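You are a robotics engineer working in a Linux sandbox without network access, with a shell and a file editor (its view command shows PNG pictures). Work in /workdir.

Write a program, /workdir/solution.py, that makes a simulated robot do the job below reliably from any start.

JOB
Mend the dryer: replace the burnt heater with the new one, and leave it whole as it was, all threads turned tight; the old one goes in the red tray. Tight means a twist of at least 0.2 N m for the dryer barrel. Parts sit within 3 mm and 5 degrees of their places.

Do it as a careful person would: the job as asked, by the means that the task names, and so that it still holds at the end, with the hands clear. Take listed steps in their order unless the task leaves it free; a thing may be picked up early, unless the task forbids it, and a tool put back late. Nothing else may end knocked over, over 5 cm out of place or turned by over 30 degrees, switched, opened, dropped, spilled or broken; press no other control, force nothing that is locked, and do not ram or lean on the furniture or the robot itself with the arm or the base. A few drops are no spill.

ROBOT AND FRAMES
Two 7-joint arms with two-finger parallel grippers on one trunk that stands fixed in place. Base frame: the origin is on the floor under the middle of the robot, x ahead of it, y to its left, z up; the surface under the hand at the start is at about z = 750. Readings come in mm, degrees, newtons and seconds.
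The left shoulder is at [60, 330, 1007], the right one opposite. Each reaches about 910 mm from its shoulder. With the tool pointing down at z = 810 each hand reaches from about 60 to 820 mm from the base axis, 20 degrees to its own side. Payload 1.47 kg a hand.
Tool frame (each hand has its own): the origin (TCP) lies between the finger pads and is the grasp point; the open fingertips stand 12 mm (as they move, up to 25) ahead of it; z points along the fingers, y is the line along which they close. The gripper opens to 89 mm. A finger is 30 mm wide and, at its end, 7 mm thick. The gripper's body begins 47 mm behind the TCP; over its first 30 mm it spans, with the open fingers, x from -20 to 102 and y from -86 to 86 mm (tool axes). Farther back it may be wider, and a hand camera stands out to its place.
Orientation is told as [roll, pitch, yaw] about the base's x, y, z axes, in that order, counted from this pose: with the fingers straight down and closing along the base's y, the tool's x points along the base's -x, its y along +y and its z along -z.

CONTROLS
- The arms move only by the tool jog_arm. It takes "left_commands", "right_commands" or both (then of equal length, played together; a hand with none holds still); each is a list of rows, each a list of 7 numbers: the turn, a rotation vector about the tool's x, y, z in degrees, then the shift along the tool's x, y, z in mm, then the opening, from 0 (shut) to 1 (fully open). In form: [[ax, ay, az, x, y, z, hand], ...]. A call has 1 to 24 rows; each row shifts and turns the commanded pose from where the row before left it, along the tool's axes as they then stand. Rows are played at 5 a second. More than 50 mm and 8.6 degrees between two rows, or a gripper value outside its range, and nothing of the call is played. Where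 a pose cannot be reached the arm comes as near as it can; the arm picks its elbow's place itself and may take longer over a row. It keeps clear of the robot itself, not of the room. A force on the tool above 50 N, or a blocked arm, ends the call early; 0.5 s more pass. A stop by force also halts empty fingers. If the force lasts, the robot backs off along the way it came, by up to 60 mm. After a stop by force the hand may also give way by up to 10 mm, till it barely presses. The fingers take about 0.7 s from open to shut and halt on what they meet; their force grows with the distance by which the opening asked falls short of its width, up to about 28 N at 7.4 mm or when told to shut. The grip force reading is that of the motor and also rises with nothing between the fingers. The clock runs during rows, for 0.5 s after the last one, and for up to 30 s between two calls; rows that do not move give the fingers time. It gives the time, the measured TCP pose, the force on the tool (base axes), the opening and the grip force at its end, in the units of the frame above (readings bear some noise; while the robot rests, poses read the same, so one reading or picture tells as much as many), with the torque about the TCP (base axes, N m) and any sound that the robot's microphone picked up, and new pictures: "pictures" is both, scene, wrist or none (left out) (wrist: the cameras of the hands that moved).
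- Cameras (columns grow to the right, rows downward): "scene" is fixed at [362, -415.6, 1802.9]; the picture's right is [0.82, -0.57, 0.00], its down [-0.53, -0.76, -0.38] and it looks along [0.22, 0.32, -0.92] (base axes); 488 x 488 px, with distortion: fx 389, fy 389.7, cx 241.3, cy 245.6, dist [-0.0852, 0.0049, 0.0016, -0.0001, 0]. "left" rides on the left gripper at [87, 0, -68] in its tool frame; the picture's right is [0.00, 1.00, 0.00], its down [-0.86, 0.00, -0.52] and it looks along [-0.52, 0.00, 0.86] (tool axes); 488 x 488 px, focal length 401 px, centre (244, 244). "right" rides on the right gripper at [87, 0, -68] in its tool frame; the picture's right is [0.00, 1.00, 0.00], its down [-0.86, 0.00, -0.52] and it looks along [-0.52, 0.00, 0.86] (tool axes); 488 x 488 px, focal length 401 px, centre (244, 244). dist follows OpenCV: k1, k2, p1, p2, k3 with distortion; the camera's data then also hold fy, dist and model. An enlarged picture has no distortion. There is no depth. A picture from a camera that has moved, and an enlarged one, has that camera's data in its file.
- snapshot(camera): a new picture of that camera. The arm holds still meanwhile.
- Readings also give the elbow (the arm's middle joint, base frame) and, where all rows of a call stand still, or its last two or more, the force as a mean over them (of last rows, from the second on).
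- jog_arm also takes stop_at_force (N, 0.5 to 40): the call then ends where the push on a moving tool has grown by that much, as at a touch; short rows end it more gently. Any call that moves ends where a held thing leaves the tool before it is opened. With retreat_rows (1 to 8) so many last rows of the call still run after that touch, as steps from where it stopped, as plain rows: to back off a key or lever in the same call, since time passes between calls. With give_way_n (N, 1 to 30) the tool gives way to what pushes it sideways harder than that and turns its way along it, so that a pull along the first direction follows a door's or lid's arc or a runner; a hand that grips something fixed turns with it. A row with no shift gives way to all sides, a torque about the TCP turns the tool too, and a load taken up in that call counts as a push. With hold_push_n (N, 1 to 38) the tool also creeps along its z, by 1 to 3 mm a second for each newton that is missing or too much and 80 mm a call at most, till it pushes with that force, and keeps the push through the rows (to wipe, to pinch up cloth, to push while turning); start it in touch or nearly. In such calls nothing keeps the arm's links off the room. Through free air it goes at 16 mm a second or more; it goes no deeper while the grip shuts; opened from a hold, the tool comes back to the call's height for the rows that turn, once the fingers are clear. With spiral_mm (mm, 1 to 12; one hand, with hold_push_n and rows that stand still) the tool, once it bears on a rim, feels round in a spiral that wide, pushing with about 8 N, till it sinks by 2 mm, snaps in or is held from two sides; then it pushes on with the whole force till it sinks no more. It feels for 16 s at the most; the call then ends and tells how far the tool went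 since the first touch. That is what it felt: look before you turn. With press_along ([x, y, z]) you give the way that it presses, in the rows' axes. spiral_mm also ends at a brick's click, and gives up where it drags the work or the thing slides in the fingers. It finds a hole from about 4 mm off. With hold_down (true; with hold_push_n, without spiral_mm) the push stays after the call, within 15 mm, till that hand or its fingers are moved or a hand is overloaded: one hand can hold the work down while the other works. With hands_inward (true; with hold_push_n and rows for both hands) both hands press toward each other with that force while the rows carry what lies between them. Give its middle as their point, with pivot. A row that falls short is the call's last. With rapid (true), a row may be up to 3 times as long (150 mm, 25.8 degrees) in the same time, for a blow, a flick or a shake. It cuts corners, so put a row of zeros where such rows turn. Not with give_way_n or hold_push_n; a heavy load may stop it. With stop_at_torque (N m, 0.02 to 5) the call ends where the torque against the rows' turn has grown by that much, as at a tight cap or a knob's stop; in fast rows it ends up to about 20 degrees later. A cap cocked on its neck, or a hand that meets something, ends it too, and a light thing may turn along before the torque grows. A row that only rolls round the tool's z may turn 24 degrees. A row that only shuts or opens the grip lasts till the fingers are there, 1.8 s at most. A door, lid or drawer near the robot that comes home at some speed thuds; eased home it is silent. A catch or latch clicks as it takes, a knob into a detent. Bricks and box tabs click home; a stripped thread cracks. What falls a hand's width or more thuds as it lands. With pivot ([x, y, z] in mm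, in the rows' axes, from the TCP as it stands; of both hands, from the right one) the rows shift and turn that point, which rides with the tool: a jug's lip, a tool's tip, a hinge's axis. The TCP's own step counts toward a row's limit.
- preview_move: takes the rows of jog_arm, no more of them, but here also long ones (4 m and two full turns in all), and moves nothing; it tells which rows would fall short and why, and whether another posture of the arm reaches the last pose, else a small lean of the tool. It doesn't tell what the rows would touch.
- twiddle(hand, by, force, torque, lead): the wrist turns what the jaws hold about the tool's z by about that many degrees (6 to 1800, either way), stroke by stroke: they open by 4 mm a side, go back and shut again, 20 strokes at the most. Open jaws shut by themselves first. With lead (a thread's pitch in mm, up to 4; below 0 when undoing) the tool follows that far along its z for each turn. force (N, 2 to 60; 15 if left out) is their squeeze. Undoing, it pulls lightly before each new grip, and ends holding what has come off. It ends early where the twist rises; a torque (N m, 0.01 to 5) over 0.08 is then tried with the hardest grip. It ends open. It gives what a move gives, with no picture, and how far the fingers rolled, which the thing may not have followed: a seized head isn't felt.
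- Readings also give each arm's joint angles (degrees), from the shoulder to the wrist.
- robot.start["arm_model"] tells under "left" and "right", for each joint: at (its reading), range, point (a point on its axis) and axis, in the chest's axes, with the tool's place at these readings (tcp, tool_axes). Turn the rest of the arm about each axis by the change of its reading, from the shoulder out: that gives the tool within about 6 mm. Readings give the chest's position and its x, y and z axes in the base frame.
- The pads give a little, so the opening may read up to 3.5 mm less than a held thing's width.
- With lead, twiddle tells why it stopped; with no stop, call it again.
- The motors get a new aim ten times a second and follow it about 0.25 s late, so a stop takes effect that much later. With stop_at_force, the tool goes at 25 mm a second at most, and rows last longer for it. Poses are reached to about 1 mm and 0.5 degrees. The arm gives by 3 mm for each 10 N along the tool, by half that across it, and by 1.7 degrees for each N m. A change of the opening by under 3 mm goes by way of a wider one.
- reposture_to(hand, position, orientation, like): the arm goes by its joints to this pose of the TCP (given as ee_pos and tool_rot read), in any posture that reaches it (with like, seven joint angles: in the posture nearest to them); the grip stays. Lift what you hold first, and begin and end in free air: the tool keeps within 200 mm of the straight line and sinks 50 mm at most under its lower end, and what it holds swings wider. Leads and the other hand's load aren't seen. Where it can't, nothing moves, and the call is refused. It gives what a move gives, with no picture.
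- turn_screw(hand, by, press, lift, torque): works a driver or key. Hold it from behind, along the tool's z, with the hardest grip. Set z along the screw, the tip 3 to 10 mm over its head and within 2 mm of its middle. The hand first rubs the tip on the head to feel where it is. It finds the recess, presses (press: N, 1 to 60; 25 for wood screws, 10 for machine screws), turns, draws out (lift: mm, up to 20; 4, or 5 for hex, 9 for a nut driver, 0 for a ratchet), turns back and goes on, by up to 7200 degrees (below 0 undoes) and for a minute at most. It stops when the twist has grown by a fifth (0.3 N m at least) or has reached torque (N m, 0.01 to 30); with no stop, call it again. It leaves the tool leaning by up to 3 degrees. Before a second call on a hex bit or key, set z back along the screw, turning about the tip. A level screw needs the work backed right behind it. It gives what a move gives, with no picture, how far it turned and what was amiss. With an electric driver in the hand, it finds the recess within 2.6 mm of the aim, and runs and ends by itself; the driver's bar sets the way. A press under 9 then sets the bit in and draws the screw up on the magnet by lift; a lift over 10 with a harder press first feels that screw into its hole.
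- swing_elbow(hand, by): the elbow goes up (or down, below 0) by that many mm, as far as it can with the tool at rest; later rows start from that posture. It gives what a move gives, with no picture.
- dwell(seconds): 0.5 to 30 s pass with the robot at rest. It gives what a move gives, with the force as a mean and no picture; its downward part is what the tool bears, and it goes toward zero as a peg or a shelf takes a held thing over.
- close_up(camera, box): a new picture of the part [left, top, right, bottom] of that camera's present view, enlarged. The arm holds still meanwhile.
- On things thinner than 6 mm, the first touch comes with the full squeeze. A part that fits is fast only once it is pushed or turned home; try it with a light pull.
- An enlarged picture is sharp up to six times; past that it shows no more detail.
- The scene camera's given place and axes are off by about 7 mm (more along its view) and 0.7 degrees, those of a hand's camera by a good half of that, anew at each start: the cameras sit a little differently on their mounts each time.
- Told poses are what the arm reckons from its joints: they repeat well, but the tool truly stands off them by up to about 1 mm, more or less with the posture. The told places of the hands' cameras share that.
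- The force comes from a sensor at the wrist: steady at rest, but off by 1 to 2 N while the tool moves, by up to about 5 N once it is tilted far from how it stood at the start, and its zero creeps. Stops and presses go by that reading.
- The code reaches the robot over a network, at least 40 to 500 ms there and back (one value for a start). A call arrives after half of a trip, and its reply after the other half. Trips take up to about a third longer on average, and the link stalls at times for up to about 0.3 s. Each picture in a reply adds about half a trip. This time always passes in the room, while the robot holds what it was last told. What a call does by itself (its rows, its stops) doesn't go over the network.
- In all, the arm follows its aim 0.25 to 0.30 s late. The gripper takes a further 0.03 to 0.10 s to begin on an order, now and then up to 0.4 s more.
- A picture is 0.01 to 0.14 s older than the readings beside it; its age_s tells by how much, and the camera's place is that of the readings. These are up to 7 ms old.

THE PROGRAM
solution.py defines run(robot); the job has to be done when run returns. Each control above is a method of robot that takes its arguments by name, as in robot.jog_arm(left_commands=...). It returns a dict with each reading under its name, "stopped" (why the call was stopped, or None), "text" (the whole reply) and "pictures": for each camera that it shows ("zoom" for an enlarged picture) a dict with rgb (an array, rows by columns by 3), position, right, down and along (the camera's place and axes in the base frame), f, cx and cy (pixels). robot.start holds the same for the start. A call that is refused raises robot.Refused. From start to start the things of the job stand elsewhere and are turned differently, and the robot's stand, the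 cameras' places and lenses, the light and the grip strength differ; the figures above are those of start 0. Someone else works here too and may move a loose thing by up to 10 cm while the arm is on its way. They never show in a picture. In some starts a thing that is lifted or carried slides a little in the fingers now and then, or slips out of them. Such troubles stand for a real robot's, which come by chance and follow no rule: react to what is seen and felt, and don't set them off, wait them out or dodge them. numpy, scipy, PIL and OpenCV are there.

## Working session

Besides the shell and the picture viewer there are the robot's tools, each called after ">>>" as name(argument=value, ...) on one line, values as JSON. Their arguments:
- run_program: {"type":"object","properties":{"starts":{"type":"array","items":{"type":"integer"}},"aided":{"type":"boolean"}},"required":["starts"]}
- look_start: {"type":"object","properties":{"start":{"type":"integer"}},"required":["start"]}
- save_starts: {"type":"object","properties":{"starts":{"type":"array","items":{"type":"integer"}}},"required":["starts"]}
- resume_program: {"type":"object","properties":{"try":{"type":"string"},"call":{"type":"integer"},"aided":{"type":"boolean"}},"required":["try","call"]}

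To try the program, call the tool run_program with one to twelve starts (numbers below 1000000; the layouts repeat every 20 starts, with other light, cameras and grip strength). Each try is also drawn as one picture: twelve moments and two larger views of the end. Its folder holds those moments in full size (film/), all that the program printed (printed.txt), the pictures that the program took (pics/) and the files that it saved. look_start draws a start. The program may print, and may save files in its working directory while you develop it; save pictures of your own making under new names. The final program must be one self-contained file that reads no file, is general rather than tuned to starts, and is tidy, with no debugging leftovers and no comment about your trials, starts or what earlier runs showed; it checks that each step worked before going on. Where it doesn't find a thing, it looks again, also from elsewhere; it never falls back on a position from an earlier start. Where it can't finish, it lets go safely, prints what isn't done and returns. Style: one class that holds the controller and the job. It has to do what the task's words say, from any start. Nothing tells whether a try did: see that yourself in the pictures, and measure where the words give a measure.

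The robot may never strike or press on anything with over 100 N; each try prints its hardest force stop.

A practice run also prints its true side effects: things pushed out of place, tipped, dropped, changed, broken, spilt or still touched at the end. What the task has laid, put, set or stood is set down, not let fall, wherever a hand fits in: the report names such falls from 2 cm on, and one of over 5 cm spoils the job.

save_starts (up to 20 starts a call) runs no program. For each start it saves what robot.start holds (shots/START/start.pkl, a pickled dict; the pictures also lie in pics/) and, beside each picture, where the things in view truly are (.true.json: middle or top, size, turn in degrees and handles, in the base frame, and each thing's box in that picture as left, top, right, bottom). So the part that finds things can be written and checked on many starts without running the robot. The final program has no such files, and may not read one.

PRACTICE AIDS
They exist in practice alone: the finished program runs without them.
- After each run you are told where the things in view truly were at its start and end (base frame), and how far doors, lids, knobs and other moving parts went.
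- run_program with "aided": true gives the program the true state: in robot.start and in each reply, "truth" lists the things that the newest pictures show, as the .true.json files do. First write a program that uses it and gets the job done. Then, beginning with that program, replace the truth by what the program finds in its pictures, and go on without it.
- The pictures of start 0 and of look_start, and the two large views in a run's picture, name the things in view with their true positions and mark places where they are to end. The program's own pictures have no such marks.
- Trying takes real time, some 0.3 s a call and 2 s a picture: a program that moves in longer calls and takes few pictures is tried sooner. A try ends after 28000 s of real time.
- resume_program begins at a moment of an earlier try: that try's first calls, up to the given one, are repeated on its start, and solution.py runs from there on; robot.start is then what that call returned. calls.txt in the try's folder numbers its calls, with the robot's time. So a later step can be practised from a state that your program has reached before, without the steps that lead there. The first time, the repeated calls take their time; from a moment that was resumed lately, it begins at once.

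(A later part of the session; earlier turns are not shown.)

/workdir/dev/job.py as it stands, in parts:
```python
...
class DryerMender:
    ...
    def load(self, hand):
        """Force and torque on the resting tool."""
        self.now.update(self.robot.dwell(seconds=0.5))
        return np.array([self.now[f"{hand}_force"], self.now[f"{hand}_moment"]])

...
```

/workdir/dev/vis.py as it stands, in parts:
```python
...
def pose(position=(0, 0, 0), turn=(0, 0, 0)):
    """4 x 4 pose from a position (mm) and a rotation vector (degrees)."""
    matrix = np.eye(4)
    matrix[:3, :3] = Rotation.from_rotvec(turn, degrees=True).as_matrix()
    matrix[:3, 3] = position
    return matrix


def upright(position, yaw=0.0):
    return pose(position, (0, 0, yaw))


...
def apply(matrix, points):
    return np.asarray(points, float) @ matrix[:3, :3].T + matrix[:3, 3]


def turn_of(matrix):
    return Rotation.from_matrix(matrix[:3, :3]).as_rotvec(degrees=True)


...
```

>>> run_program(starts=[901801,902702,903504,904506,905507,906509,907510,908313,910512,911515], aided=true)

```text
start 901801: the program ran to its end; ended at 11 s after 4 calls; force stops 0; side effects: none; picture: runs/018_start901801/film.png
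truly, at the start (base frame, mm): new heater middle [571.0, 146.0, 782.0], turned 157.0 degrees; front grille middle [480.0, -85.0, 874.0], turned -90.0 degrees; dryer barrel middle [480.0, -85.0, 849.0], turned -90.0 degrees; dryer nozzle middle [480.0, -85.0, 903.0], turned -90.0 degrees; red tray top [548.0, -334.0, 754.0], turned -81.0 degrees; red tray middle [548.0, -334.0, 765.0], turned -81.0 degrees; spare dryer body middle [480.0, -144.0, 793.0], turned -90.0 degrees; dryer jig middle [480.0, -130.0, 775.0], turned -90.0 degrees; spray trigger middle [736.0, -130.0, 917.0], turned to -0.0 degrees (shut 0.0, open 20.0); spray bottle middle [715.0, -136.0, 853.0], turned -165.0 degrees; mug middle [660.0, -595.0, 792.0], turned -125.0 degrees
truly, at the end (base frame, mm): new heater middle [571.0, 146.0, 782.0], turned 157.0 degrees; front grille middle [480.0, -85.0, 874.0], turned -90.0 degrees; dryer barrel middle [480.0, -85.0, 849.0], turned -90.0 degrees; dryer nozzle middle [480.0, -85.0, 903.0], turned -90.0 degrees; red tray top [548.0, -334.0, 754.0], turned -81.0 degrees; red tray middle [548.0, -334.0, 765.0], turned -81.0 degrees; mug middle [660.0, -595.0, 792.0], turned -125.0 degrees; spare dryer body middle [480.0, -144.0, 793.0], turned -90.0 degrees; dryer jig middle [480.0, -130.0, 775.0], turned -90.0 degrees
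truly, parts that move: spray trigger turns from 0 (shut) to 20 (open) degrees: -0 at the start, -0 to -0 on the way, -0 at the end
Stopped because the right arm fell short of its goal. Not done: find the dryer and the tray; take off the barrel; take off the heat shield; put the burnt heater in the red tray; fit the new heater; refit the heat shield and its grille; screw the barrel on tight.

start 902702: the program ran to its end; ended at 559 s after 159 calls; force stops 0; side effects: hd scrap tipped; hd scrap was pushed out of place; hd shield is still touched; hd scrap is still touched; picture: runs/018_start902702/film.png
truly, at the start (base frame, mm): new heater middle [418.0, 86.0, 774.0], turned 86.0 degrees; front grille middle [480.0, -35.0, 874.0], turned -90.0 degrees; dryer barrel middle [480.0, -35.0, 849.0], turned -90.0 degrees; dryer nozzle middle [480.0, -35.0, 903.0], turned -90.0 degrees; red tray top [551.0, -298.0, 754.0], turned -86.0 degrees; red tray middle [551.0, -298.0, 765.0], turned -86.0 degrees; spare dryer body middle [480.0, -94.0, 793.0], turned -90.0 degrees; dryer jig middle [480.0, -80.0, 775.0], turned -90.0 degrees; heater board middle [530.0, 191.0, 754.0], turned -74.0 degrees; spray bottle middle [715.0, -86.0, 853.0], turned -165.0 degrees
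truly, at the end (base frame, mm): new heater middle [418.0, 86.0, 774.0], turned 86.0 degrees; heat shield middle [402.0, -420.0, 981.0], turned -88.0 degrees; front grille middle [568.0, -498.0, 758.0], turned 75.0 degrees; dryer barrel middle [383.0, -291.0, 802.0], turned -82.0 degrees; dryer nozzle middle [372.0, -308.0, 852.0], turned -82.0 degrees; burnt heater middle [481.0, -35.0, 838.0], turned -90.0 degrees; red tray top [393.0, -346.0, 937.0], turned 50.0 degrees; red tray middle [382.0, -349.0, 939.0], turned 50.0 degrees; mug middle [660.0, -545.0, 792.0], turned -125.0 degrees; coaster middle [430.0, -720.0, 753.0], turned -78.0 degrees; heater board middle [530.0, 191.0, 754.0], turned -74.0 degrees; middle desk drawer middle [520.0, -252.0, 628.0], slid to 0.0 (shut 0.0, open 350.0); teaspoon middle [555.0, -750.0, 757.0], turned 98.0 degrees; dryer jig middle [480.0, -80.0, 775.0], turned -90.0 degrees; spare dryer body middle [480.0, -93.0, 793.0], turned -90.0 degrees; teaspoon middle [600.0, -745.0, 757.0], turned 94.0 degrees
truly, parts that move: spray trigger turns from 0 (shut) to 20 (open) degrees: -0 at the start, -0 to -0 on the way, -0 at the end; kettle switch turns from 0 (shut) to 14 (open) degrees: 0 at the start, 0 to 0 on the way, 0 at the end; middle desk drawer slides from 0 (shut) to 350 (open) mm: 0 at the start, 0 to 0 on the way, 0 at the end
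Stopped because the right arm fell short of its goal. Not done: take off the heat shield; put the burnt heater in the red tray; fit the new heater; refit the heat shield and its grille; screw the barrel on tight.
The right hand is not clear, because the right arm fell short of its goal.

start 903504: the program ran to its end; ended at 627 s after 358 calls; force stops 0; side effects: none; picture: runs/018_start903504/film.png
truly, at the start (base frame, mm): new heater middle [479.0, 238.0, 782.0], turned 174.0 degrees; front grille middle [430.0, -35.0, 874.0], turned -90.0 degrees; dryer barrel middle [430.0, -35.0, 849.0], turned -90.0 degrees; dryer nozzle middle [430.0, -35.0, 903.0], turned -90.0 degrees; red tray top [501.0, -286.0, 754.0], turned -87.0 degrees; spare dryer body middle [430.0, -94.0, 793.0], turned -90.0 degrees; heater board middle [518.0, 241.0, 754.0], turned -84.0 degrees; dryer jig middle [430.0, -80.0, 775.0], turned -90.0 degrees; red tray middle [501.0, -286.0, 765.0], turned -87.0 degrees
truly, at the end (base frame, mm): new heater middle [431.0, -35.0, 838.0], turned -155.0 degrees; front grille middle [431.0, -34.0, 874.0], turned -91.0 degrees; dryer barrel middle [431.0, -34.0, 849.0], turned -90.0 degrees; dryer nozzle middle [431.0, -34.0, 903.0], turned -90.0 degrees; burnt heater middle [503.0, -286.0, 778.0], turned 55.0 degrees; red tray top [502.0, -286.0, 754.0], turned -87.0 degrees; red tray middle [502.0, -286.0, 765.0], turned -87.0 degrees; mug middle [610.0, -545.0, 792.0], turned -125.0 degrees; heater board middle [518.0, 241.0, 754.0], turned -84.0 degrees; coaster middle [380.0, -720.0, 753.0], turned -78.0 degrees
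truly, parts that move: kettle switch turns from 0 (shut) to 14 (open) degrees: 0 at the start, 0 to 0 on the way, 0 at the end; kettle lid turns from 0 (shut) to 80 (open) degrees: -0 at the start, -0 to -0 on the way, -0 at the end; spray trigger turns from 0 (shut) to 20 (open) degrees: -0 at the start, -0 to -0 on the way, -0 at the end; middle desk drawer slides from 0 (shut) to 350 (open) mm: 0 at the start, 0 to 0 on the way, 0 at the end; left desk drawer slides from 0 (shut) to 350 (open) mm: 0 at the start, 0 to 0 on the way, 0 at the end

start 904506: the program ran to its end; ended at 826 s after 405 calls; force stops 0; side effects: none; picture: runs/018_start904506/film.png
truly, at the start (base frame, mm): new heater middle [587.0, 245.0, 782.0], turned -76.0 degrees; front grille middle [480.0, 65.0, 874.0], turned -90.0 degrees; dryer barrel middle [480.0, 65.0, 849.0], turned -90.0 degrees; dryer nozzle middle [480.0, 65.0, 903.0], turned -90.0 degrees; red tray top [549.0, -198.0, 754.0], turned -97.0 degrees; spare dryer body middle [480.0, 6.0, 793.0], turned -90.0 degrees; dryer jig middle [480.0, 20.0, 775.0], turned -90.0 degrees; red tray middle [549.0, -198.0, 765.0], turned -97.0 degrees; spray trigger middle [736.0, 20.0, 917.0], turned to -0.0 degrees (shut 0.0, open 20.0); spray bottle middle [715.0, 14.0, 853.0], turned -165.0 degrees; heater board middle [545.0, 262.0, 754.0], turned -85.0 degrees
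truly, at the end (base frame, mm): new heater middle [481.0, 66.0, 838.0], turned -94.0 degrees; front grille middle [482.0, 65.0, 874.0], turned -91.0 degrees; dryer barrel middle [481.0, 66.0, 849.0], turned -88.0 degrees; dryer nozzle middle [481.0, 66.0, 903.0], turned -88.0 degrees; burnt heater middle [551.0, -198.0, 778.0], turned -109.0 degrees; red tray top [549.0, -198.0, 754.0], turned -97.0 degrees; coaster middle [430.0, -620.0, 753.0], turned -78.0 degrees; heater board middle [545.0, 262.0, 754.0], turned -85.0 degrees; mug middle [660.0, -445.0, 792.0], turned -125.0 degrees; teaspoon middle [555.0, -650.0, 757.0], turned 98.0 degrees; red tray middle [549.0, -198.0, 765.0], turned -97.0 degrees; teaspoon middle [600.0, -645.0, 757.0], turned 94.0 degrees; remote power button middle [441.0, -733.0, 769.0], slid to -0.0 (shut 0.0, open 2.0); remote mute button middle [466.0, -738.0, 769.0], slid to -0.0 (shut 0.0, open 2.0)
truly, parts that move: spray trigger turns from 0 (shut) to 20 (open) degrees: -0 at the start, -0 to -0 on the way, -0 at the end; kettle switch turns from 0 (shut) to 14 (open) degrees: 0 at the start, 0 to 0 on the way, 0 at the end; middle desk drawer slides from 0 (shut) to 350 (open) mm: 0 at the start, 0 to 0 on the way, 0 at the end; kettle lid turns from 0 (shut) to 80 (open) degrees: -0 at the start, -0 to -0 on the way, -0 at the end; left desk drawer slides from 0 (shut) to 350 (open) mm: 0 at the start, 0 to 0 on the way, 0 at the end; remote power button slides from 0 (shut) to 2 (open) mm: -0 at the start, -0 to -0 on the way, -0 at the end; remote mute button slides from 0 (shut) to 2 (open) mm: -0 at the start, -0 to -0 on the way, -0 at the end

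start 905507: the program ran to its end; ended at 1489 s after 520 calls; force stops 0; side effects: none; picture: runs/018_start905507/film.png
truly, at the start (base frame, mm): new heater middle [493.0, 106.0, 774.0], turned -173.0 degrees; front grille middle [530.0, -35.0, 874.0], turned -90.0 degrees; dryer barrel middle [530.0, -35.0, 849.0], turned -90.0 degrees; dryer nozzle middle [530.0, -35.0, 903.0], turned -90.0 degrees; burnt heater middle [530.0, -35.0, 838.0], turned -90.0 degrees; red tray top [586.0, -286.0, 754.0], turned -88.0 degrees; spare dryer body middle [530.0, -94.0, 793.0], turned -90.0 degrees; dryer jig middle [530.0, -80.0, 775.0], turned -90.0 degrees; heater board middle [603.0, 243.0, 754.0], turned -68.0 degrees; red tray middle [586.0, -286.0, 765.0], turned -88.0 degrees
truly, at the end (base frame, mm): new heater middle [531.0, -36.0, 838.0], turned 146.0 degrees; front grille middle [531.0, -36.0, 874.0], turned -91.0 degrees; dryer barrel middle [531.0, -36.0, 849.0], turned -90.0 degrees; dryer nozzle middle [531.0, -36.0, 903.0], turned -90.0 degrees; burnt heater middle [584.0, -287.0, 778.0], turned 114.0 degrees; red tray top [586.0, -286.0, 754.0], turned -88.0 degrees; red tray middle [586.0, -286.0, 765.0], turned -88.0 degrees; heater board middle [603.0, 243.0, 754.0], turned -68.0 degrees; mug middle [710.0, -546.0, 792.0], turned -125.0 degrees
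truly, parts that move: spray trigger turns from 0 (shut) to 20 (open) degrees: -0 at the start, -0 to -0 on the way, -0 at the end; kettle switch turns from 0 (shut) to 14 (open) degrees: 0 at the start, 0 to 0 on the way, 0 at the end; middle desk drawer slides from 0 (shut) to 350 (open) mm: 0 at the start, 0 to 0 on the way, 0 at the end; left desk drawer slides from 0 (shut) to 350 (open) mm: 0 at the start, 0 to 0 on the way, 0 at the end; top pedestal drawer slides from 0 (shut) to 350 (open) mm: 0 at the start, 0 to 0 on the way, 0 at the end; remote power button slides from 0 (shut) to 2 (open) mm: -0 at the start, -0 to -0 on the way, -0 at the end; remote mute button slides from 0 (shut) to 2 (open) mm: -0 at the start, -0 to -0 on the way, -0 at the end; remote number one button slides from 0 (shut) to 2 (open) mm: -0 at the start, -0 to -0 on the way, -0 at the end

start 906509: the program ran to its end; ended at 646 s after 318 calls; force stops 0; side effects: none; picture: runs/018_start906509/film.png
truly, at the start (base frame, mm): new heater middle [522.0, 155.0, 774.0], turned 50.0 degrees; front grille middle [580.0, 15.0, 874.0], turned -90.0 degrees; dryer barrel middle [580.0, 15.0, 849.0], turned -90.0 degrees; dryer nozzle middle [580.0, 15.0, 903.0], turned -90.0 degrees; red tray top [654.0, -242.0, 754.0], turned -75.0 degrees; heater board middle [566.0, 273.0, 754.0], turned -91.0 degrees; spare dryer body middle [580.0, -44.0, 793.0], turned -90.0 degrees; dryer jig middle [580.0, -30.0, 775.0], turned -90.0 degrees
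truly, at the end (base frame, mm): new heater middle [581.0, 16.0, 838.0], turned 90.0 degrees; heat shield middle [580.0, 16.0, 844.0], turned -91.0 degrees; front grille middle [581.0, 16.0, 874.0], turned -90.0 degrees; dryer barrel middle [466.0, -430.0, 795.0], turned 59.0 degrees; dryer nozzle middle [466.0, -430.0, 849.0], turned 59.0 degrees; burnt heater middle [655.0, -241.0, 778.0], turned -103.0 degrees; red tray top [656.0, -241.0, 754.0], turned -74.0 degrees; heater board middle [566.0, 273.0, 754.0], turned -91.0 degrees; coaster middle [530.0, -670.0, 753.0], turned -78.0 degrees; red tray middle [656.0, -241.0, 765.0], turned -74.0 degrees
truly, parts that move: spray trigger turns from 0 (shut) to 20 (open) degrees: -0 at the start, -0 to -0 on the way, -0 at the end; kettle switch turns from 0 (shut) to 14 (open) degrees: 0 at the start, 0 to 0 on the way, 0 at the end; middle desk drawer slides from 0 (shut) to 350 (open) mm: 0 at the start, 0 to 0 on the way, 0 at the end; left desk drawer slides from 0 (shut) to 350 (open) mm: 0 at the start, 0 to 0 on the way, 0 at the end; top pedestal drawer slides from 0 (shut) to 350 (open) mm: 0 at the start, 0 to 0 on the way, 0 at the end
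Stopped because the right arm fell short of its goal. Not done: screw the barrel on tight.

start 907510: the program ran to its end; ended at 505 s after 246 calls; force stops 0; side effects: none; picture: runs/018_start907510/film.png
truly, at the start (base frame, mm): new heater middle [498.0, 132.0, 780.0], turned 111.0 degrees; front grille middle [480.0, -35.0, 874.0], turned -90.0 degrees; dryer barrel middle [480.0, -35.0, 849.0], turned -90.0 degrees; dryer nozzle middle [480.0, -35.0, 903.0], turned -90.0 degrees; red tray top [557.0, -307.0, 754.0], turned -94.0 degrees; spare dryer body middle [480.0, -94.0, 793.0], turned -90.0 degrees; heater board middle [545.0, 190.0, 754.0], turned -101.0 degrees; dryer jig middle [480.0, -80.0, 775.0], turned -90.0 degrees; spray trigger middle [736.0, -80.0, 917.0], turned to -0.0 degrees (shut 0.0, open 20.0)
truly, at the end (base frame, mm): new heater middle [400.0, 216.0, 771.0], turned -59.0 degrees; heat shield middle [410.0, -420.0, 777.0], turned -91.0 degrees; front grille middle [410.0, -420.0, 807.0], turned -90.0 degrees; dryer barrel middle [427.0, -271.0, 795.0], turned 124.0 degrees; dryer nozzle middle [427.0, -271.0, 849.0], turned 124.0 degrees; burnt heater middle [558.0, -307.0, 778.0], turned 105.0 degrees; red tray top [557.0, -307.0, 754.0], turned -94.0 degrees; red tray middle [557.0, -307.0, 765.0], turned -94.0 degrees; mug middle [660.0, -545.0, 792.0], turned -125.0 degrees; heater board middle [545.0, 190.0, 754.0], turned -101.0 degrees; coaster middle [430.0, -720.0, 753.0], turned -78.0 degrees
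truly, parts that move: spray trigger turns from 0 (shut) to 20 (open) degrees: -0 at the start, -0 to -0 on the way, -0 at the end; kettle switch turns from 0 (shut) to 14 (open) degrees: 0 at the start, 0 to 0 on the way, 0 at the end; middle desk drawer slides from 0 (shut) to 350 (open) mm: 0 at the start, 0 to 0 on the way, 0 at the end; left desk drawer slides from 0 (shut) to 350 (open) mm: 0 at the start, 0 to 0 on the way, 0 at the end; kettle lid turns from 0 (shut) to 80 (open) degrees: -0 at the start, -0 to -0 on the way, -0 at the end
Stopped because the left arm fell short of its goal. Not done: fit the new heater; refit the heat shield and its grille; screw the barrel on tight.

start 908313: the program ran to its end; ended at 945 s after 350 calls; force stops 3, the hardest at 54 N; side effects: none; picture: runs/018_start908313/film.png
truly, at the start (base frame, mm): new heater middle [574.0, 255.0, 774.0], turned 98.0 degrees; front grille middle [430.0, -35.0, 874.0], turned -90.0 degrees; dryer barrel middle [430.0, -35.0, 849.0], turned -90.0 degrees; dryer nozzle middle [430.0, -35.0, 903.0], turned -90.0 degrees; red tray top [493.0, -296.0, 754.0], turned -89.0 degrees; heater board middle [423.0, 154.0, 754.0], turned -66.0 degrees; spare dryer body middle [430.0, -94.0, 793.0], turned -90.0 degrees; dryer jig middle [430.0, -80.0, 775.0], turned -90.0 degrees; red tray middle [493.0, -296.0, 765.0], turned -89.0 degrees; spray bottle middle [665.0, -86.0, 853.0], turned -165.0 degrees
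truly, at the end (base frame, mm): new heater middle [429.0, -35.0, 838.0], turned 151.0 degrees; heat shield middle [368.0, -227.0, 774.0], turned 157.0 degrees; front grille middle [523.0, -118.0, 758.0], turned 73.0 degrees; dryer barrel middle [360.0, -286.0, 795.0], turned -87.0 degrees; dryer nozzle middle [360.0, -286.0, 849.0], turned -87.0 degrees; burnt heater middle [493.0, -297.0, 778.0], turned 114.0 degrees; red tray top [493.0, -297.0, 754.0], turned -89.0 degrees; red tray middle [493.0, -297.0, 765.0], turned -89.0 degrees; mug middle [610.0, -545.0, 792.0], turned -125.0 degrees; heater board middle [423.0, 154.0, 754.0], turned -66.0 degrees; coaster middle [380.0, -720.0, 753.0], turned -78.0 degrees
truly, parts that move: kettle switch turns from 0 (shut) to 14 (open) degrees: 0 at the start, 0 to 0 on the way, 0 at the end; kettle lid turns from 0 (shut) to 80 (open) degrees: -0 at the start, -0 to -0 on the way, -0 at the end; spray trigger turns from 0 (shut) to 20 (open) degrees: -0 at the start, -0 to -0 on the way, -0 at the end; middle desk drawer slides from 0 (shut) to 350 (open) mm: 0 at the start, 0 to 0 on the way, 0 at the end; left desk drawer slides from 0 (shut) to 350 (open) mm: 0 at the start, 0 to 0 on the way, 0 at the end
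Stopped because the right arm was stopped on its way. Not done: refit the heat shield and its grille; screw the barrel on tight.

start 910512: the program ran to its end; ended at 651 s after 400 calls; force stops 0; side effects: none; picture: runs/018_start910512/film.png
truly, at the start (base frame, mm): new heater middle [535.0, 474.0, 774.0], turned -149.0 degrees; front grille middle [430.0, 115.0, 874.0], turned -90.0 degrees; dryer barrel middle [430.0, 115.0, 849.0], turned -90.0 degrees; dryer nozzle middle [430.0, 115.0, 903.0], turned -90.0 degrees; red tray top [503.0, -145.0, 754.0], turned -82.0 degrees; spare dryer body middle [430.0, 56.0, 793.0], turned -90.0 degrees; dryer jig middle [430.0, 70.0, 775.0], turned -90.0 degrees; red tray middle [503.0, -145.0, 765.0], turned -82.0 degrees; heater board middle [477.0, 307.0, 754.0], turned -68.0 degrees; spray bottle middle [665.0, 64.0, 853.0], turned -165.0 degrees
truly, at the end (base frame, mm): new heater middle [430.0, 115.0, 838.0], turned 154.0 degrees; front grille middle [430.0, 116.0, 874.0], turned -90.0 degrees; dryer barrel middle [430.0, 115.0, 849.0], turned -83.0 degrees; dryer nozzle middle [430.0, 115.0, 903.0], turned -83.0 degrees; burnt heater middle [502.0, -145.0, 778.0], turned 180.0 degrees; red tray top [503.0, -145.0, 754.0], turned -82.0 degrees; heater board middle [477.0, 307.0, 754.0], turned -68.0 degrees; coaster middle [380.0, -570.0, 753.0], turned -78.0 degrees; mug middle [610.0, -395.0, 792.0], turned -125.0 degrees; teaspoon middle [505.0, -600.0, 757.0], turned 98.0 degrees; teaspoon middle [550.0, -595.0, 757.0], turned 94.0 degrees; mug middle [650.0, -535.0, 792.0], turned -140.0 degrees; remote power button middle [391.0, -683.0, 769.0], slid to -0.0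 (shut 0.0, open 2.0); remote mute button middle [416.0, -688.0, 769.0], slid to -0.0 (shut 0.0, open 2.0); remote number one button middle [388.0, -700.0, 769.0], slid to -0.0 (shut 0.0, open 2.0); remote number two button middle [400.0, -702.0, 769.0], slid to -0.0 (shut 0.0, open 2.0)
truly, parts that move: kettle switch turns from 0 (shut) to 14 (open) degrees: 0 at the start, 0 to 0 on the way, 0 at the end; middle desk drawer slides from 0 (shut) to 350 (open) mm: 0 at the start, 0 to 0 on the way, 0 at the end; spray trigger turns from 0 (shut) to 20 (open) degrees: -0 at the start, -0 to -0 on the way, -0 at the end; top pedestal drawer slides from 0 (shut) to 350 (open) mm: 0 at the start, 0 to 0 on the way, 0 at the end; left desk drawer slides from 0 (shut) to 350 (open) mm: 0 at the start, 0 to 0 on the way, 0 at the end; kettle lid turns from 0 (shut) to 80 (open) degrees: -0 at the start, -0 to -0 on the way, -0 at the end; remote power button slides from 0 (shut) to 2 (open) mm: -0 at the start, -0 to -0 on the way, -0 at the end; remote mute button slides from 0 (shut) to 2 (open) mm: -0 at the start, -0 to -0 on the way, -0 at the end

start 911515: the program ran to its end; ended at 579 s after 350 calls; force stops 0; side effects: none; picture: runs/018_start911515/film.png
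truly, at the start (base frame, mm): new heater middle [445.0, 122.0, 774.0], turned -164.0 degrees; front grille middle [480.0, 15.0, 874.0], turned -90.0 degrees; dryer barrel middle [480.0, 15.0, 849.0], turned -90.0 degrees; dryer nozzle middle [480.0, 15.0, 903.0], turned -90.0 degrees; burnt heater middle [480.0, 15.0, 838.0], turned -90.0 degrees; red tray top [562.0, -236.0, 754.0], turned -96.0 degrees; heater board middle [559.0, 228.0, 754.0], turned -88.0 degrees; spare dryer body middle [480.0, -44.0, 793.0], turned -90.0 degrees; dryer jig middle [480.0, -30.0, 775.0], turned -90.0 degrees; red tray middle [562.0, -236.0, 765.0], turned -96.0 degrees
truly, at the end (base frame, mm): new heater middle [481.0, 16.0, 838.0], turned 149.0 degrees; front grille middle [481.0, 16.0, 874.0], turned -91.0 degrees; dryer barrel middle [481.0, 16.0, 849.0], turned -92.0 degrees; dryer nozzle middle [481.0, 16.0, 903.0], turned -92.0 degrees; burnt heater middle [564.0, -236.0, 778.0], turned -104.0 degrees; red tray top [562.0, -236.0, 754.0], turned -96.0 degrees; mug middle [660.0, -495.0, 792.0], turned -125.0 degrees; red tray middle [562.0, -236.0, 765.0], turned -96.0 degrees; heater board middle [559.0, 228.0, 754.0], turned -88.0 degrees; coaster middle [430.0, -670.0, 753.0], turned -78.0 degrees; teaspoon middle [555.0, -700.0, 757.0], turned 98.0 degrees
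truly, parts that move: spray trigger turns from 0 (shut) to 20 (open) degrees: -0 at the start, -0 to -0 on the way, -0 at the end; kettle switch turns from 0 (shut) to 14 (open) degrees: 0 at the start, 0 to 0 on the way, 0 at the end; middle desk drawer slides from 0 (shut) to 350 (open) mm: 0 at the start, 0 to 0 on the way, 0 at the end; left desk drawer slides from 0 (shut) to 350 (open) mm: 0 at the start, 0 to 0 on the way, 0 at the end
```

```bash
cd /workdir/dev; python sm.py 018 | cut -c1-600; echo; tail -12 ../runs/018_start901801/log.txt | cut -c1-330; for s in 906509 907510; do echo; grep -B5 -m1 "fell short" ../runs/018_start$s/log.txt | cut -c1-330; done
```

```text
018_start901801 t11  | [survey] 'the right arm fell short of its goal')
018_start902702 t558 barr0.82 slee0.87 tube0.87 | FAULT; [take_off heat shield] 'the heat shield left the fingers'); stand_up; [take_off heat shield] 'the heat shield is not between the fingers'); stand_up; [take_off heat shield] 'the right arm fell short of its goal'); put_aside
018_start903504 t627 barr0.79 slee0.84 burn0.53 new 0.76 | FAULT; [discard_burnt_heater] 'the burnt heater left the fingers'); slide 3 [discard_burnt_heater]
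018_start904506 t826 barr0.79 slee0.77 burn0.71 new 0.74 | slide 8 [discard_burnt_heater]; FAULT; [fit_new_heater] 'the new heater left the fingers'); ledge; ledge
018_start905507 t1489 barr0.84 slee0.82 burn0.91 new 0.81 | FAULT; [install heat shield] 'the heat shield left the fingers')
018_start906509 t646 barr0.81 slee0.83 burn0.80 new 0.77 | FAULT; [install barrel] 'the barrel left the fingers'); stand_up; [install barrel] 'the right arm fell short of its goal'); put_aside
018_start907510 t504 barr0.80 slee0.92 burn0.84 new 0.70 | FAULT; [fit_new_heater] 'the new heater left the fingers'); stand_up; [fit_new_heater] 'the left arm fell short of its goal'); put_aside
018_start908313 t945 barr0.88 slee0.84 burn0.83 new 0.81 | FAULT; [install heat shield] 'the heat shield left the fingers'); STOP: stopped in row 7 (right hand): the force on the tool passed its limit; [install heat shield] 'the right arm was stopped on its way'); STOP: stopped in row 6 (right hand): the force on the tool passed its limit; [install heat shield] 'the right arm was stopped on its way'); STOP: stopped in row 7 (right hand): the force on the tool passed its limit; [install heat shield] 'the right arm was stopped on its way')
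018_start910512 t651 barr0.77 slee0.81 burn0.73 new 0.80 | FAULT; [take_off barrel] 'the barrel left the fingers'); slide 5 [install barrel]; ledge; ledge; ledge
018_start911515 t579 barr0.85 slee0.83 burn0.88 new 0.81 | FAULT; [take_off heat shield] 'the heat shield left the fingers'); ledge; ledge

/workdir/runs/018_start901801 fault ('barrel', 'take_off', 'carry_over', 2)
> survey right call 0
 .1 t4 l n16 400.4 420.4 1079.7 | 0.0 0.2 29.7 F 0.4 0.5 -0.3 M -0.08 0.06 0.01 w 88.8 J7 -152  
 > find_dryer right call 1
  .2 t6 r n15 434.5 -89.4 1081.9 | -0.3 -0.1 -20.1 F 0.5 -0.1 -0.3 M 0.0 0.07 0.02 w 88.8 J7 176  ['right hand out of reach, approached as far as the arm can: row 9 (row 9: joint 7 at its end (1 is at the shoulder); short by 10.0 mm and 1.0']
 ! find_dryer RuntimeError('the right arm fell short of its goal')
! survey RuntimeError('the right arm fell short of its goal')
> withdraw call 2
 .3 t8 l n3 399.7 419.4 1079.8 | 0.1 -0.3 30.1 F -0.1 -0.1 0.3 M 0.0 -0.02 0.0 w 88.8 J7 -151  
 .4 t11 r n14 401.5 -419.7 1080.3 | 0.0 -0.5 -29.6 F 0.1 -0.1 0.0 M 0.02 0.03 0.01 w 88.8 J7 129  
cpu 0.017525434999999978

  < grasp <0.9 0.3 -76.9 -0.2 0.2 30.3>
 > fit_on right 810.00 2.60 call 304
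  > carry_over right [72] 71.88 call 304
   .305 t616 r n8 480.0 -187.5 1023.7 | 0.2 0.0 -30.4 F 0.1 0.1 0.0 M -0.02 0.01 0.0 w 56.9 J7 14  
   .306 t618 r n10 519.9 -103.6 1023.8 | 0.4 0.0 -30.4 F -0.1 0.3 0.0 M -0.06 -0.01 0.01 w 56.9 J7 54  ['right hand out of reach, approached as far as the arm can: row 4 (row 4: joint 3, 5, 6 at its end (1 is at the shoulder); short by 20.0 mm a']
  ! carry_over RuntimeError('the right arm fell short of its goal')

     > carry_over left [72] call 229
      .230 t464 l n7 603.9 76.8 940.0 | 0.0 -20.2 41.2 F 0.2 0.0 -0.7 M 0.0 0.02 -0.01 w 37.6 J7 -100  
      .231 t469 l n24 403.9 204.4 939.1 | -30.8 69.1 147.0 F 0.2 -0.2 -0.9 M 0.0 -0.1 0.02 w 37.6 J7 124  
      .232 t471 l n4 387.0 215.0 939.2 | 0.7 77.3 179.3 F 0.1 -0.2 -0.8 M 0.0 -0.08 0.01 w 37.6 J7 149  
      .233 t472 l n6 387.2 213.8 841.7 | 2.3 77.1 -179.1 F 0.2 -0.2 -1.1 M 0.0 -0.13 0.02 w 37.6 J7 176  ['left hand out of reach, approached as far as the arm can: row 4 (row 4: joint 7 at its end (1 is at the shoulder); short by 17.0 mm and 0.0 ']
     ! carry_over RuntimeError('the left arm fell short of its goal')
```

>>> save_starts(starts=[901801,1001,2002,3003,4004,5005,6006,7007,8008,9009,10010,11011,12012,13013,14014,15015,16016,17017,18018,19019])

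```text
shots/901801: start.pkl, pics/000_scene.true.json, pics/000_right.true.json, pics/000_left.true.json
shots/1001: start.pkl, pics/000_scene.true.json, pics/000_right.true.json, pics/000_left.true.json
shots/2002: start.pkl, pics/000_scene.true.json, pics/000_right.true.json, pics/000_left.true.json
shots/3003: start.pkl, pics/000_scene.true.json, pics/000_right.true.json, pics/000_left.true.json
shots/4004: start.pkl, pics/000_scene.true.json, pics/000_right.true.json, pics/000_left.true.json
shots/5005: start.pkl, pics/000_scene.true.json, pics/000_right.true.json, pics/000_left.true.json
shots/6006: start.pkl, pics/000_scene.true.json, pics/000_right.true.json, pics/000_left.true.json
shots/7007: start.pkl, pics/000_scene.true.json, pics/000_right.true.json, pics/000_left.true.json
shots/8008: start.pkl, pics/000_scene.true.json, pics/000_right.true.json, pics/000_left.true.json
shots/9009: start.pkl, pics/000_scene.true.json, pics/000_right.true.json, pics/000_left.true.json
shots/10010: start.pkl, pics/000_scene.true.json, pics/000_right.true.json, pics/000_left.true.json
shots/11011: start.pkl, pics/000_scene.true.json, pics/000_right.true.json, pics/000_left.true.json
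shots/12012: start.pkl, pics/000_scene.true.json, pics/000_right.true.json, pics/000_left.true.json
shots/13013: start.pkl, pics/000_scene.true.json, pics/000_right.true.json, pics/000_left.true.json
shots/14014: start.pkl, pics/000_scene.true.json, pics/000_right.true.json, pics/000_left.true.json
shots/15015: start.pkl, pics/000_scene.true.json, pics/000_right.true.json, pics/000_left.true.json
shots/16016: start.pkl, pics/000_scene.true.json, pics/000_right.true.json, pics/000_left.true.json
shots/17017: start.pkl, pics/000_scene.true.json, pics/000_right.true.json, pics/000_left.true.json
shots/18018: start.pkl, pics/000_scene.true.json, pics/000_right.true.json, pics/000_left.true.json
shots/19019: start.pkl, pics/000_scene.true.json, pics/000_right.true.json, pics/000_left.true.json
```

```bash
cd /workdir; python - <<'E'
import pickle,glob,numpy as np
np.set_printoptions(precision=0,suppress=True,linewidth=200)
for f in sorted(glob.glob('shots/*/start.pkl'),key=lambda s:int(s.split('/')[1])):
    s=pickle.load(open(f,'rb')); n=int(f.split('/')[1])
    if n<3 or n>100: print(n,np.array(s['left_joint angles']),np.array(s['right_joint angles']),np.array(s['right_ee_pos']),np.array(s['right_elbow']),np.array(s['chest position']))
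E
```

```text
0 [  56.  -21.  -18.  115.   -6.   85. -140.] [  57.  -24.  -20.  118.   -8.   85. -140.] [ 366. -139. 1093.] [  34. -403. 1294.] [  -0.   -0. 1007.]
1 [  44.  -10.   -4.  111.   -1.   79. -140.] [  74.  -44.  -40.  123.  -27.   94. -139.] [ 379. -265. 1088.] [  43. -509. 1245.] [   0.   -0. 1007.]
2 [  39.  -16.   -3.  110.   -1.   86. -144.] [  96.  -37.  -56.  109.  -30.   93. -136.] [ 442. -216. 1098.] [ 119. -478. 1259.] [   0.    0. 1007.]
1001 [  17.    3.   13.   95.   -1.   82. -150.] [  67.  -33.  -25.  109.  -14.  101. -138.] [ 340. -194. 1172.] [  33. -448. 1279.] [  -0.    0. 1007.]
2002 [  52.  -16.  -13.  115.   -4.   81. -140.] [  62.  -30.  -24.  118.  -12.   90. -139.] [ 355. -167. 1112.] [  30. -432. 1285.] [   0.    0. 1007.]
3003 [  42.  -13.   -4.  102.   -1.   91. -142.] [  77.  -39.  -41.  116.  -25.   96. -140.] [ 391. -247. 1115.] [  58. -489. 1259.] [  -0.    0. 1007.]
4004 [  46.  -27.  -12.  120.   -5.   86. -145.] [  63.  -39.  -25.  121.  -15.   95. -138.] [ 330. -210. 1123.] [  14. -471. 1265.] [  -0.    0. 1007.]
5005 [  62.  -30.  -24.  120.  -12.   88. -138.] [  83.  -26.  -49.  116.  -19.   82. -140.] [ 428. -174. 1065.] [  88. -429. 1286.] [  -0.    0. 1007.]
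6006 [  56.  -30.  -20.  115.  -10.   93. -142.] [  49.  -15.  -11.  116.   -3.   79. -140.] [ 381.  -89. 1067.] [  49. -358. 1303.] [  -0.   -0. 1007.]
7007 [  43.  -14.   -5.  109.   -1.   85. -142.] [  64.  -39.  -25.  119.  -15.   98. -138.] [ 328. -215. 1136.] [  14. -473. 1264.] [   0.    0. 1007.]
8008 [  43.   -9.   -3.  111.   -0.   78. -139.] [  64.  -35.  -25.  117.  -14.   96. -138.] [ 338. -197. 1136.] [  23. -457. 1273.] [  -0.    0. 1007.]
9009 [  68.  -22.  -27.  104.  -10.   96. -138.] [  57.  -27.  -20.  117.   -9.   89. -141.] [ 358. -159. 1113.] [  25. -416. 1290.] [   0.    0. 1007.]
10010 [  40.  -19.   -4.  120.   -1.   79. -144.] [  64.  -32.  -25.  117.  -13.   92. -138.] [ 349. -177. 1125.] [  30. -442. 1281.] [   0.   -0. 1007.]
11011 [  63.  -23.  -23.  110.   -9.   91. -139.] [  58.  -22.  -19.  106.   -7.   95. -141.] [ 366. -140. 1157.] [  41. -392. 1297.] [  -0.   -0. 1007.]
12012 [-60. -48.  30. 113.  23. 109. 150.] [  25.    8.   14.   81.   -2.   92. -141.] [ 462.  -21. 1131.] [ 136. -280. 1290.] [  -0.    0. 1007.]
13013 [  41.  -20.   -7.  107.   -2.   93. -145.] [  78.  -34.  -45.  120.  -23.   86. -139.] [ 409. -217. 1073.] [  69. -469. 1270.] [  -0.   -0. 1007.]
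14014 [  53.  -20.  -15.  109.   -5.   90. -142.] [  65.  -29.  -24.  107.  -12.   99. -139.] [ 349. -177. 1170.] [  37. -430. 1286.] [  -0.    0. 1007.]
15015 [  65.  -27.  -25.  112.  -11.   93. -138.] [  79.  -35.  -43.  115.  -23.   92. -140.] [ 405. -224. 1103.] [  68. -471. 1269.] [  -0.    0. 1007.]
16016 [  39.  -16.   -4.  103.   -1.   93. -144.] [  67.  -36.  -26.  112.  -15.  101. -137.] [ 334. -204. 1163.] [  29. -462. 1272.] [   0.   -0. 1007.]
17017 [  62.  -12.  -32.  112.   -7.   79. -148.] [  78.  -34.  -44.  118.  -23.   88. -140.] [ 408. -219. 1083.] [  68. -469. 1270.] [   0.    0. 1007.]
18018 [  39.  -15.   -2.  106.   -1.   89. -144.] [  81.  -30.  -46.  117.  -22.   86. -139.] [ 418. -198. 1077.] [  79. -452. 1278.] [   0.   -0. 1007.]
19019 [  66.  -36.  -25.  110.  -15.  102. -137.] [  62.  -25.  -23.  115.   -9.   88. -139.] [ 366. -140. 1110.] [  41. -409. 1293.] [  -0.    0. 1007.]
901801 [  42.  -15.    5.  101.    1.   95. -133.] [-57. -34.  42. 121.  22.  85. 158.] [ 421. -338. 1070.] [  19. -203. 1273.] [  -0.   -0. 1007.]
```

```bash
cd /workdir/dev; cat > ik.py <<'E'
import pickle,numpy as np,sys
from vis import *
from scipy.optimize import least_squares
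np.set_printoptions(precision=0,suppress=True,linewidth=200)
S=pickle.load(open('/workdir/shots/0/start.pkl','rb')); M=S['arm_model']['right']
lo,hi=np.array(M['range']).T
T0=np.eye(4); T0[:3,3]=M['tcp']; T0[:3,:3]=np.array(M['tool_axes']).T@np.diag([-1,1,-1])
def fk(q,pts=False):
    T=pose(S['chest position']); P=[]
    for p,a,d in zip(M['point'],M['axis'],np.array(q)-M['at']):
        P.append(apply(T,p)); T=T@pose(p,np.array(a)*d)@pose(-np.array(p))
    return (T@T0,P) if pts else T@T0
def ik(G,like,w=np.array([1,1,1,1,1,.3,.2])):
    def r(q):
        T=fk(q); return np.concatenate([T[:3,3]-G[:3,3],turn_of(np.linalg.inv(G)@T)*5,0.01*w*(q-like)])
    s=least_squares(r,np.clip(like,lo+1,hi-1),bounds=(lo,hi)); return s.x,np.linalg.norm(s.fun[:6])
if __name__=='__main__':
    nom=np.array([57,-24,-20,118,-8,85,-140.])
    print('rest',ik(upright((400,-420,1080),-30),nom))
    for p in [(430,-85,850),(630,15,850),(430,115,850),(345,-480,800),(500,-435,800)]:
        for wd in (30,246): print(p,wd,*ik(upright(p,-wd),nom+[0,0,0,0,0,0,wd]))
    for wd in (135,110,90):
      for x,y in [(345,-250),(345,-450),(450,-170),(450,-400),(560,-250),(560,-450)]:
        out=[]; like=np.array([90,-60,-30,120,40,30,-40.])
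        for z in (1030,790):
            q,e=ik(upright((x,y,z),-wd)@pose(turn=(0,70,0)),like); like=q
            out+=[q,'e%.0f'%e]
        print(wd,x,y,*out,'elbow',fk(q,1)[1][3])
E
python ik.py
```

```text
rest (array([  37.,  -34.,  -38.,  121.,  -20.,   87., -145.]), np.float64(0.0005539737029679165))
(430, -85, 850) 30 [  54.    5.  -21.  132.    3.   43. -118.] 0.0007340818652839019
(430, -85, 850) 246 [ 54.   5. -21. 132.   3.  43.  98.] 0.0007339044221049201
(630, 15, 850) 30 [  38.   47.  -11.   69.    9.   65. -123.] 0.0053983633199044655
(630, 15, 850) 246 [ 38.  47. -11.  69.   9.  65.  93.] 0.005397171259114086
(430, 115, 850) 30 [  58.   28.   -9.   99.    5.   53. -103.] 0.0019000200625119597
(430, 115, 850) 246 [ 58.  28.  -9.  99.   5.  53. 113.] 0.0019001922606131294
(345, -480, 800) 30 [  20.  -13.  -52.  158.  -20.   32. -163.] 0.0017967231415266717
(345, -480, 800) 246 [ 20. -13. -52. 158. -20.  32.  53.] 0.0017982814735202609
(500, -435, 800) 30 [  22.   15.  -35.  132.   15.   36. -174.] 0.001850061344778875
(500, -435, 800) 246 [ 22.  15. -35. 132.  15.  36.  42.] 0.001849776616483908
135 345 -250 [-18. -79.  -3. 181.  71.  61. -93.] e0 [  49.   20.  -67.  176.  117.   88. -175.] e0 elbow [ 175. -271. 1275.]
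135 345 -450 [  7. -64. -63. 156.  19.  58. -94.] e0 [  37.  -60. -115.  156.   10.   36. -127.] e0 elbow [-124. -526. 1136.]
135 450 -170 [ 79. -62. -50. 167.  49. -22. -88.] e0 [  89. -113. -114.  164.   21.  -45. -139.] e0 elbow [ 105. -593.  875.]
135 450 -400 [ 32. -56. -63. 154.  31.  35. -95.] e0 [  62.  -66. -111.  152.   31.   16. -134.] e0 elbow [ -27. -596. 1107.]
135 560 -250 [ 79. -53. -69. 147.  46.  -1. -98.] e0 [  94.  -95. -103.  143.   40.  -21. -140.] e0 elbow [ 133. -616.  967.]
135 560 -450 [ 62. -51. -83. 131.  29.  33. -96.] e0 [  81.  -70. -114.  129.   29.   21. -125.] e0 elbow [  62. -616. 1089.]
110 345 -250 [ 27. -68. -52. 167.  27.  51. -92.] e0 [  65.  -58. -113.  167.   24.   24. -137.] e0 elbow [  -4. -585. 1146.]
110 345 -450 [  31.  -57.  -76.  136.   14.   79. -102.] e0 [  53.  -63. -117.  138.   -2.   59. -122.] e0 elbow [ -68. -574. 1119.]
110 450 -170 [ 67. -53. -60. 155.  41.  25. -99.] e0 [  97.  -73. -108.  151.   44.    5. -143.] e0 elbow [ 142. -607. 1079.]
110 450 -400 [  52.  -53.  -80.  133.   21.   63. -101.] e0 [  74.  -64. -117.  134.   10.   46. -122.] e0 elbow [  29. -606. 1116.]
110 560 -250 [ 84. -50. -83. 131.  29.  37. -97.] e0 [ 103.  -69. -115.  129.   27.   24. -125.] e0 elbow [ 171. -592. 1094.]
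110 560 -450 [ 79. -61. -93. 108.  10.  64. -93.] e0 [  90.  -75. -117.  107.    4.   54. -113.] e0 elbow [ 106. -619. 1062.]
90 345 -250 [  45.  -57.  -63.  152.   24.   67. -102.] e0 [  78.  -57. -116.  153.    9.   43. -129.] e0 elbow [  51. -592. 1148.]
90 345 -450 [  51.  -60.  -84.  122.    7.   94. -103.] e0 [  65.  -68. -116.  124.  -10.   77. -121.] e0 elbow [ -14. -605. 1093.]
90 450 -170 [  79.  -48.  -74.  139.   31.   50. -102.] e0 [ 106.  -62. -116.  139.   24.   33. -128.] e0 elbow [ 179. -577. 1123.]
90 450 -400 [ 71. -60. -88. 116.   9.  82. -99.] e0 [  84.  -70. -117.  117.   -3.   68. -118.] e0 elbow [  78. -617. 1083.]
90 560 -250 [ 98. -59. -92. 112.  13.  61. -94.] e0 [ 110.  -73. -117.  112.    7.   50. -114.] e0 elbow [ 203. -583. 1071.]
90 560 -450 [ 96. -73. -92.  83.  -2.  91. -90.] e0 [ 101.  -85. -112.   84.  -10.   81. -109.] e0 elbow [ 163. -609. 1013.]
```

```bash
cd /workdir/dev; awk '/FAULT/{f=1} f' ../runs/018_start905507/log.txt | grep "rough\|< locate\|> install\|> inspect\|sup 0.[6-9]" | grep -v find_held | cut -c1-150 | awk '{k=$1 $2 $4; print}' | head -32; echo; grep -B4 -m1 "passed its limit" ../runs/018_start908313/log.txt | cut -c1-170
```

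```text
> install right heat shield call 213
  ~ rough v51 heat shield standing [ 473. -268.] [ 573. -331.] [ 445. -277.] [ 765. -439.] [ 336. -321.] 1.8s
  ~ rough v51 heat shield lying [ 583. -320.] [ 609. -320.] [ 363. -464.] [ 305. -492.] [ 451. -283.] 54.0s
  ~ find_near v56 heat shield <563.6 -290.7 774.9 91.0 3.5 -87.8> sup 0.71  13.0s
  ~ find_near v56 tube <562.0 -300.7 777.6 91.0 3.5 -87.8> sup 0.75  0.8s
  ~ find_near v57 heat shield <609.0 -288.7 774.7 90.8 4.9 -26.9> sup 0.63  13.6s
  ~ find_near v59 heat shield <276.5 -508.4 773.9 -42.4 79.3 58.1> sup 0.65  12.8s
  ~ find_near v60 heat shield <472.4 -308.4 773.4 -71.6 -54.8 142.4> sup 0.64  12.5s
  > inspect right tube <562.0 -300.7 777.6 91.0 3.5 -87.8> True call 224
  > inspect right heat shield <276.5 -508.4 773.9 -42.4 79.3 58.1> True call 227
  > inspect right heat shield <472.4 -308.4 773.4 -71.6 -54.8 142.4> True call 231
  > inspect right heat shield <609.0 -288.7 774.7 90.8 4.9 -26.9> True call 235
  ~ rough v65 heat shield standing [ 490. -267.] [ 571. -330.] [ 478. -269.] [ 133. -476.] [ 479. -330.] 1.9s
  ~ rough v65 heat shield lying [ 577. -322.] [ 278. -735.] [ 417. -229.] [ 269. -707.] [ 468. -276.] 61.7s
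  ~ find_near v71 heat shield <566.5 -290.0 773.6 90.2 4.1 -27.4> sup 0.70  10.9s
  ~ find_near v71 tube <566.0 -300.1 774.9 90.6 3.5 -87.8> sup 0.78  0.7s
  ~ find_near v72 heat shield <238.7 -719.8 770.7 -25.7 86.3 91.6> sup 0.74  5.6s
  ~ find_near v72 tube <261.4 -761.5 773.0 -25.6 86.3 16.5> sup 0.70  0.4s
  ~ find_near v73 heat shield <415.9 -193.8 772.1 80.3 40.6 -63.2> sup 0.74  5.7s
  ~ find_near v73 tube <409.0 -208.5 772.6 80.4 40.5 -63.3> sup 0.62  0.4s
  ~ find_near v74 heat shield <236.4 -711.8 771.9 -25.9 86.3 76.7> sup 0.72  8.6s
  ~ find_near v74 tube <251.5 -727.6 772.8 -25.6 86.3 16.5> sup 0.74  0.6s
  ~ find_near v75 tube <464.9 -303.1 776.7 -80.4 -40.6 116.8> sup 0.66  0.8s
  > inspect right tube <566.0 -300.1 774.9 90.6 3.5 -87.8> True call 252
  > inspect right tube <251.5 -727.6 772.8 -25.6 86.3 16.5> True call 267
   ~ find_near v80 heat shield <299.5 -718.8 771.2 43.9 -79.0 179.1> sup 0.65  7.0s
  > inspect right heat shield <415.9 -193.8 772.1 80.3 40.6 -63.2> True call 284
  > inspect right heat shield <238.7 -719.8 770.7 -25.7 86.3 91.6> True call 289
   ~ find_near v85 heat shield <293.4 -711.7 771.8 44.5 -78.5 -60.4> sup 0.65  6.4s
  > inspect right tube <464.9 -303.1 776.7 -80.4 -40.6 116.8> True call 305
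  ~ rough v90 heat shield standing [ 465. -300.] [ 453. -300.] [ 581. -240.] [ 781. -312.] [ 808. -595.] 1.8s
  ~ rough v90 heat shield lying [ 489. -153.] [ 549. -153.] [ 605. -183.] [ 320. -260.] [ 394. -362.] 57.2s

  ~ find_near v70 heat shield <435.5 89.4 775.5 87.7 -0.8 -60.4> sup 0.55  11.4s
  ~ find_near v70 tube <420.7 80.8 777.2 88.4 -7.0 -94.5> sup 0.41  0.8s
  > inspect right heat shield <454.1 -40.4 773.2 -92.4 -0.2 15.0> True call 252
   .253 t539 r n7 454.1 -8.7 976.8 | 0.0 0.1 -30.1 F 0.3 0.2 -0.7 M -0.04 0.06 0.01 w 88.9 J7 -111  
   .254 t541 r n7 456.8 -6.2 872.2 | -1.7 0.2 -30.3 F -0.3 0.8 2.2 M -0.1 0.12 -0.02 w 89.1 J7 -111 STOP stopped in row 7 (right hand): the force on the tool passed its l
```

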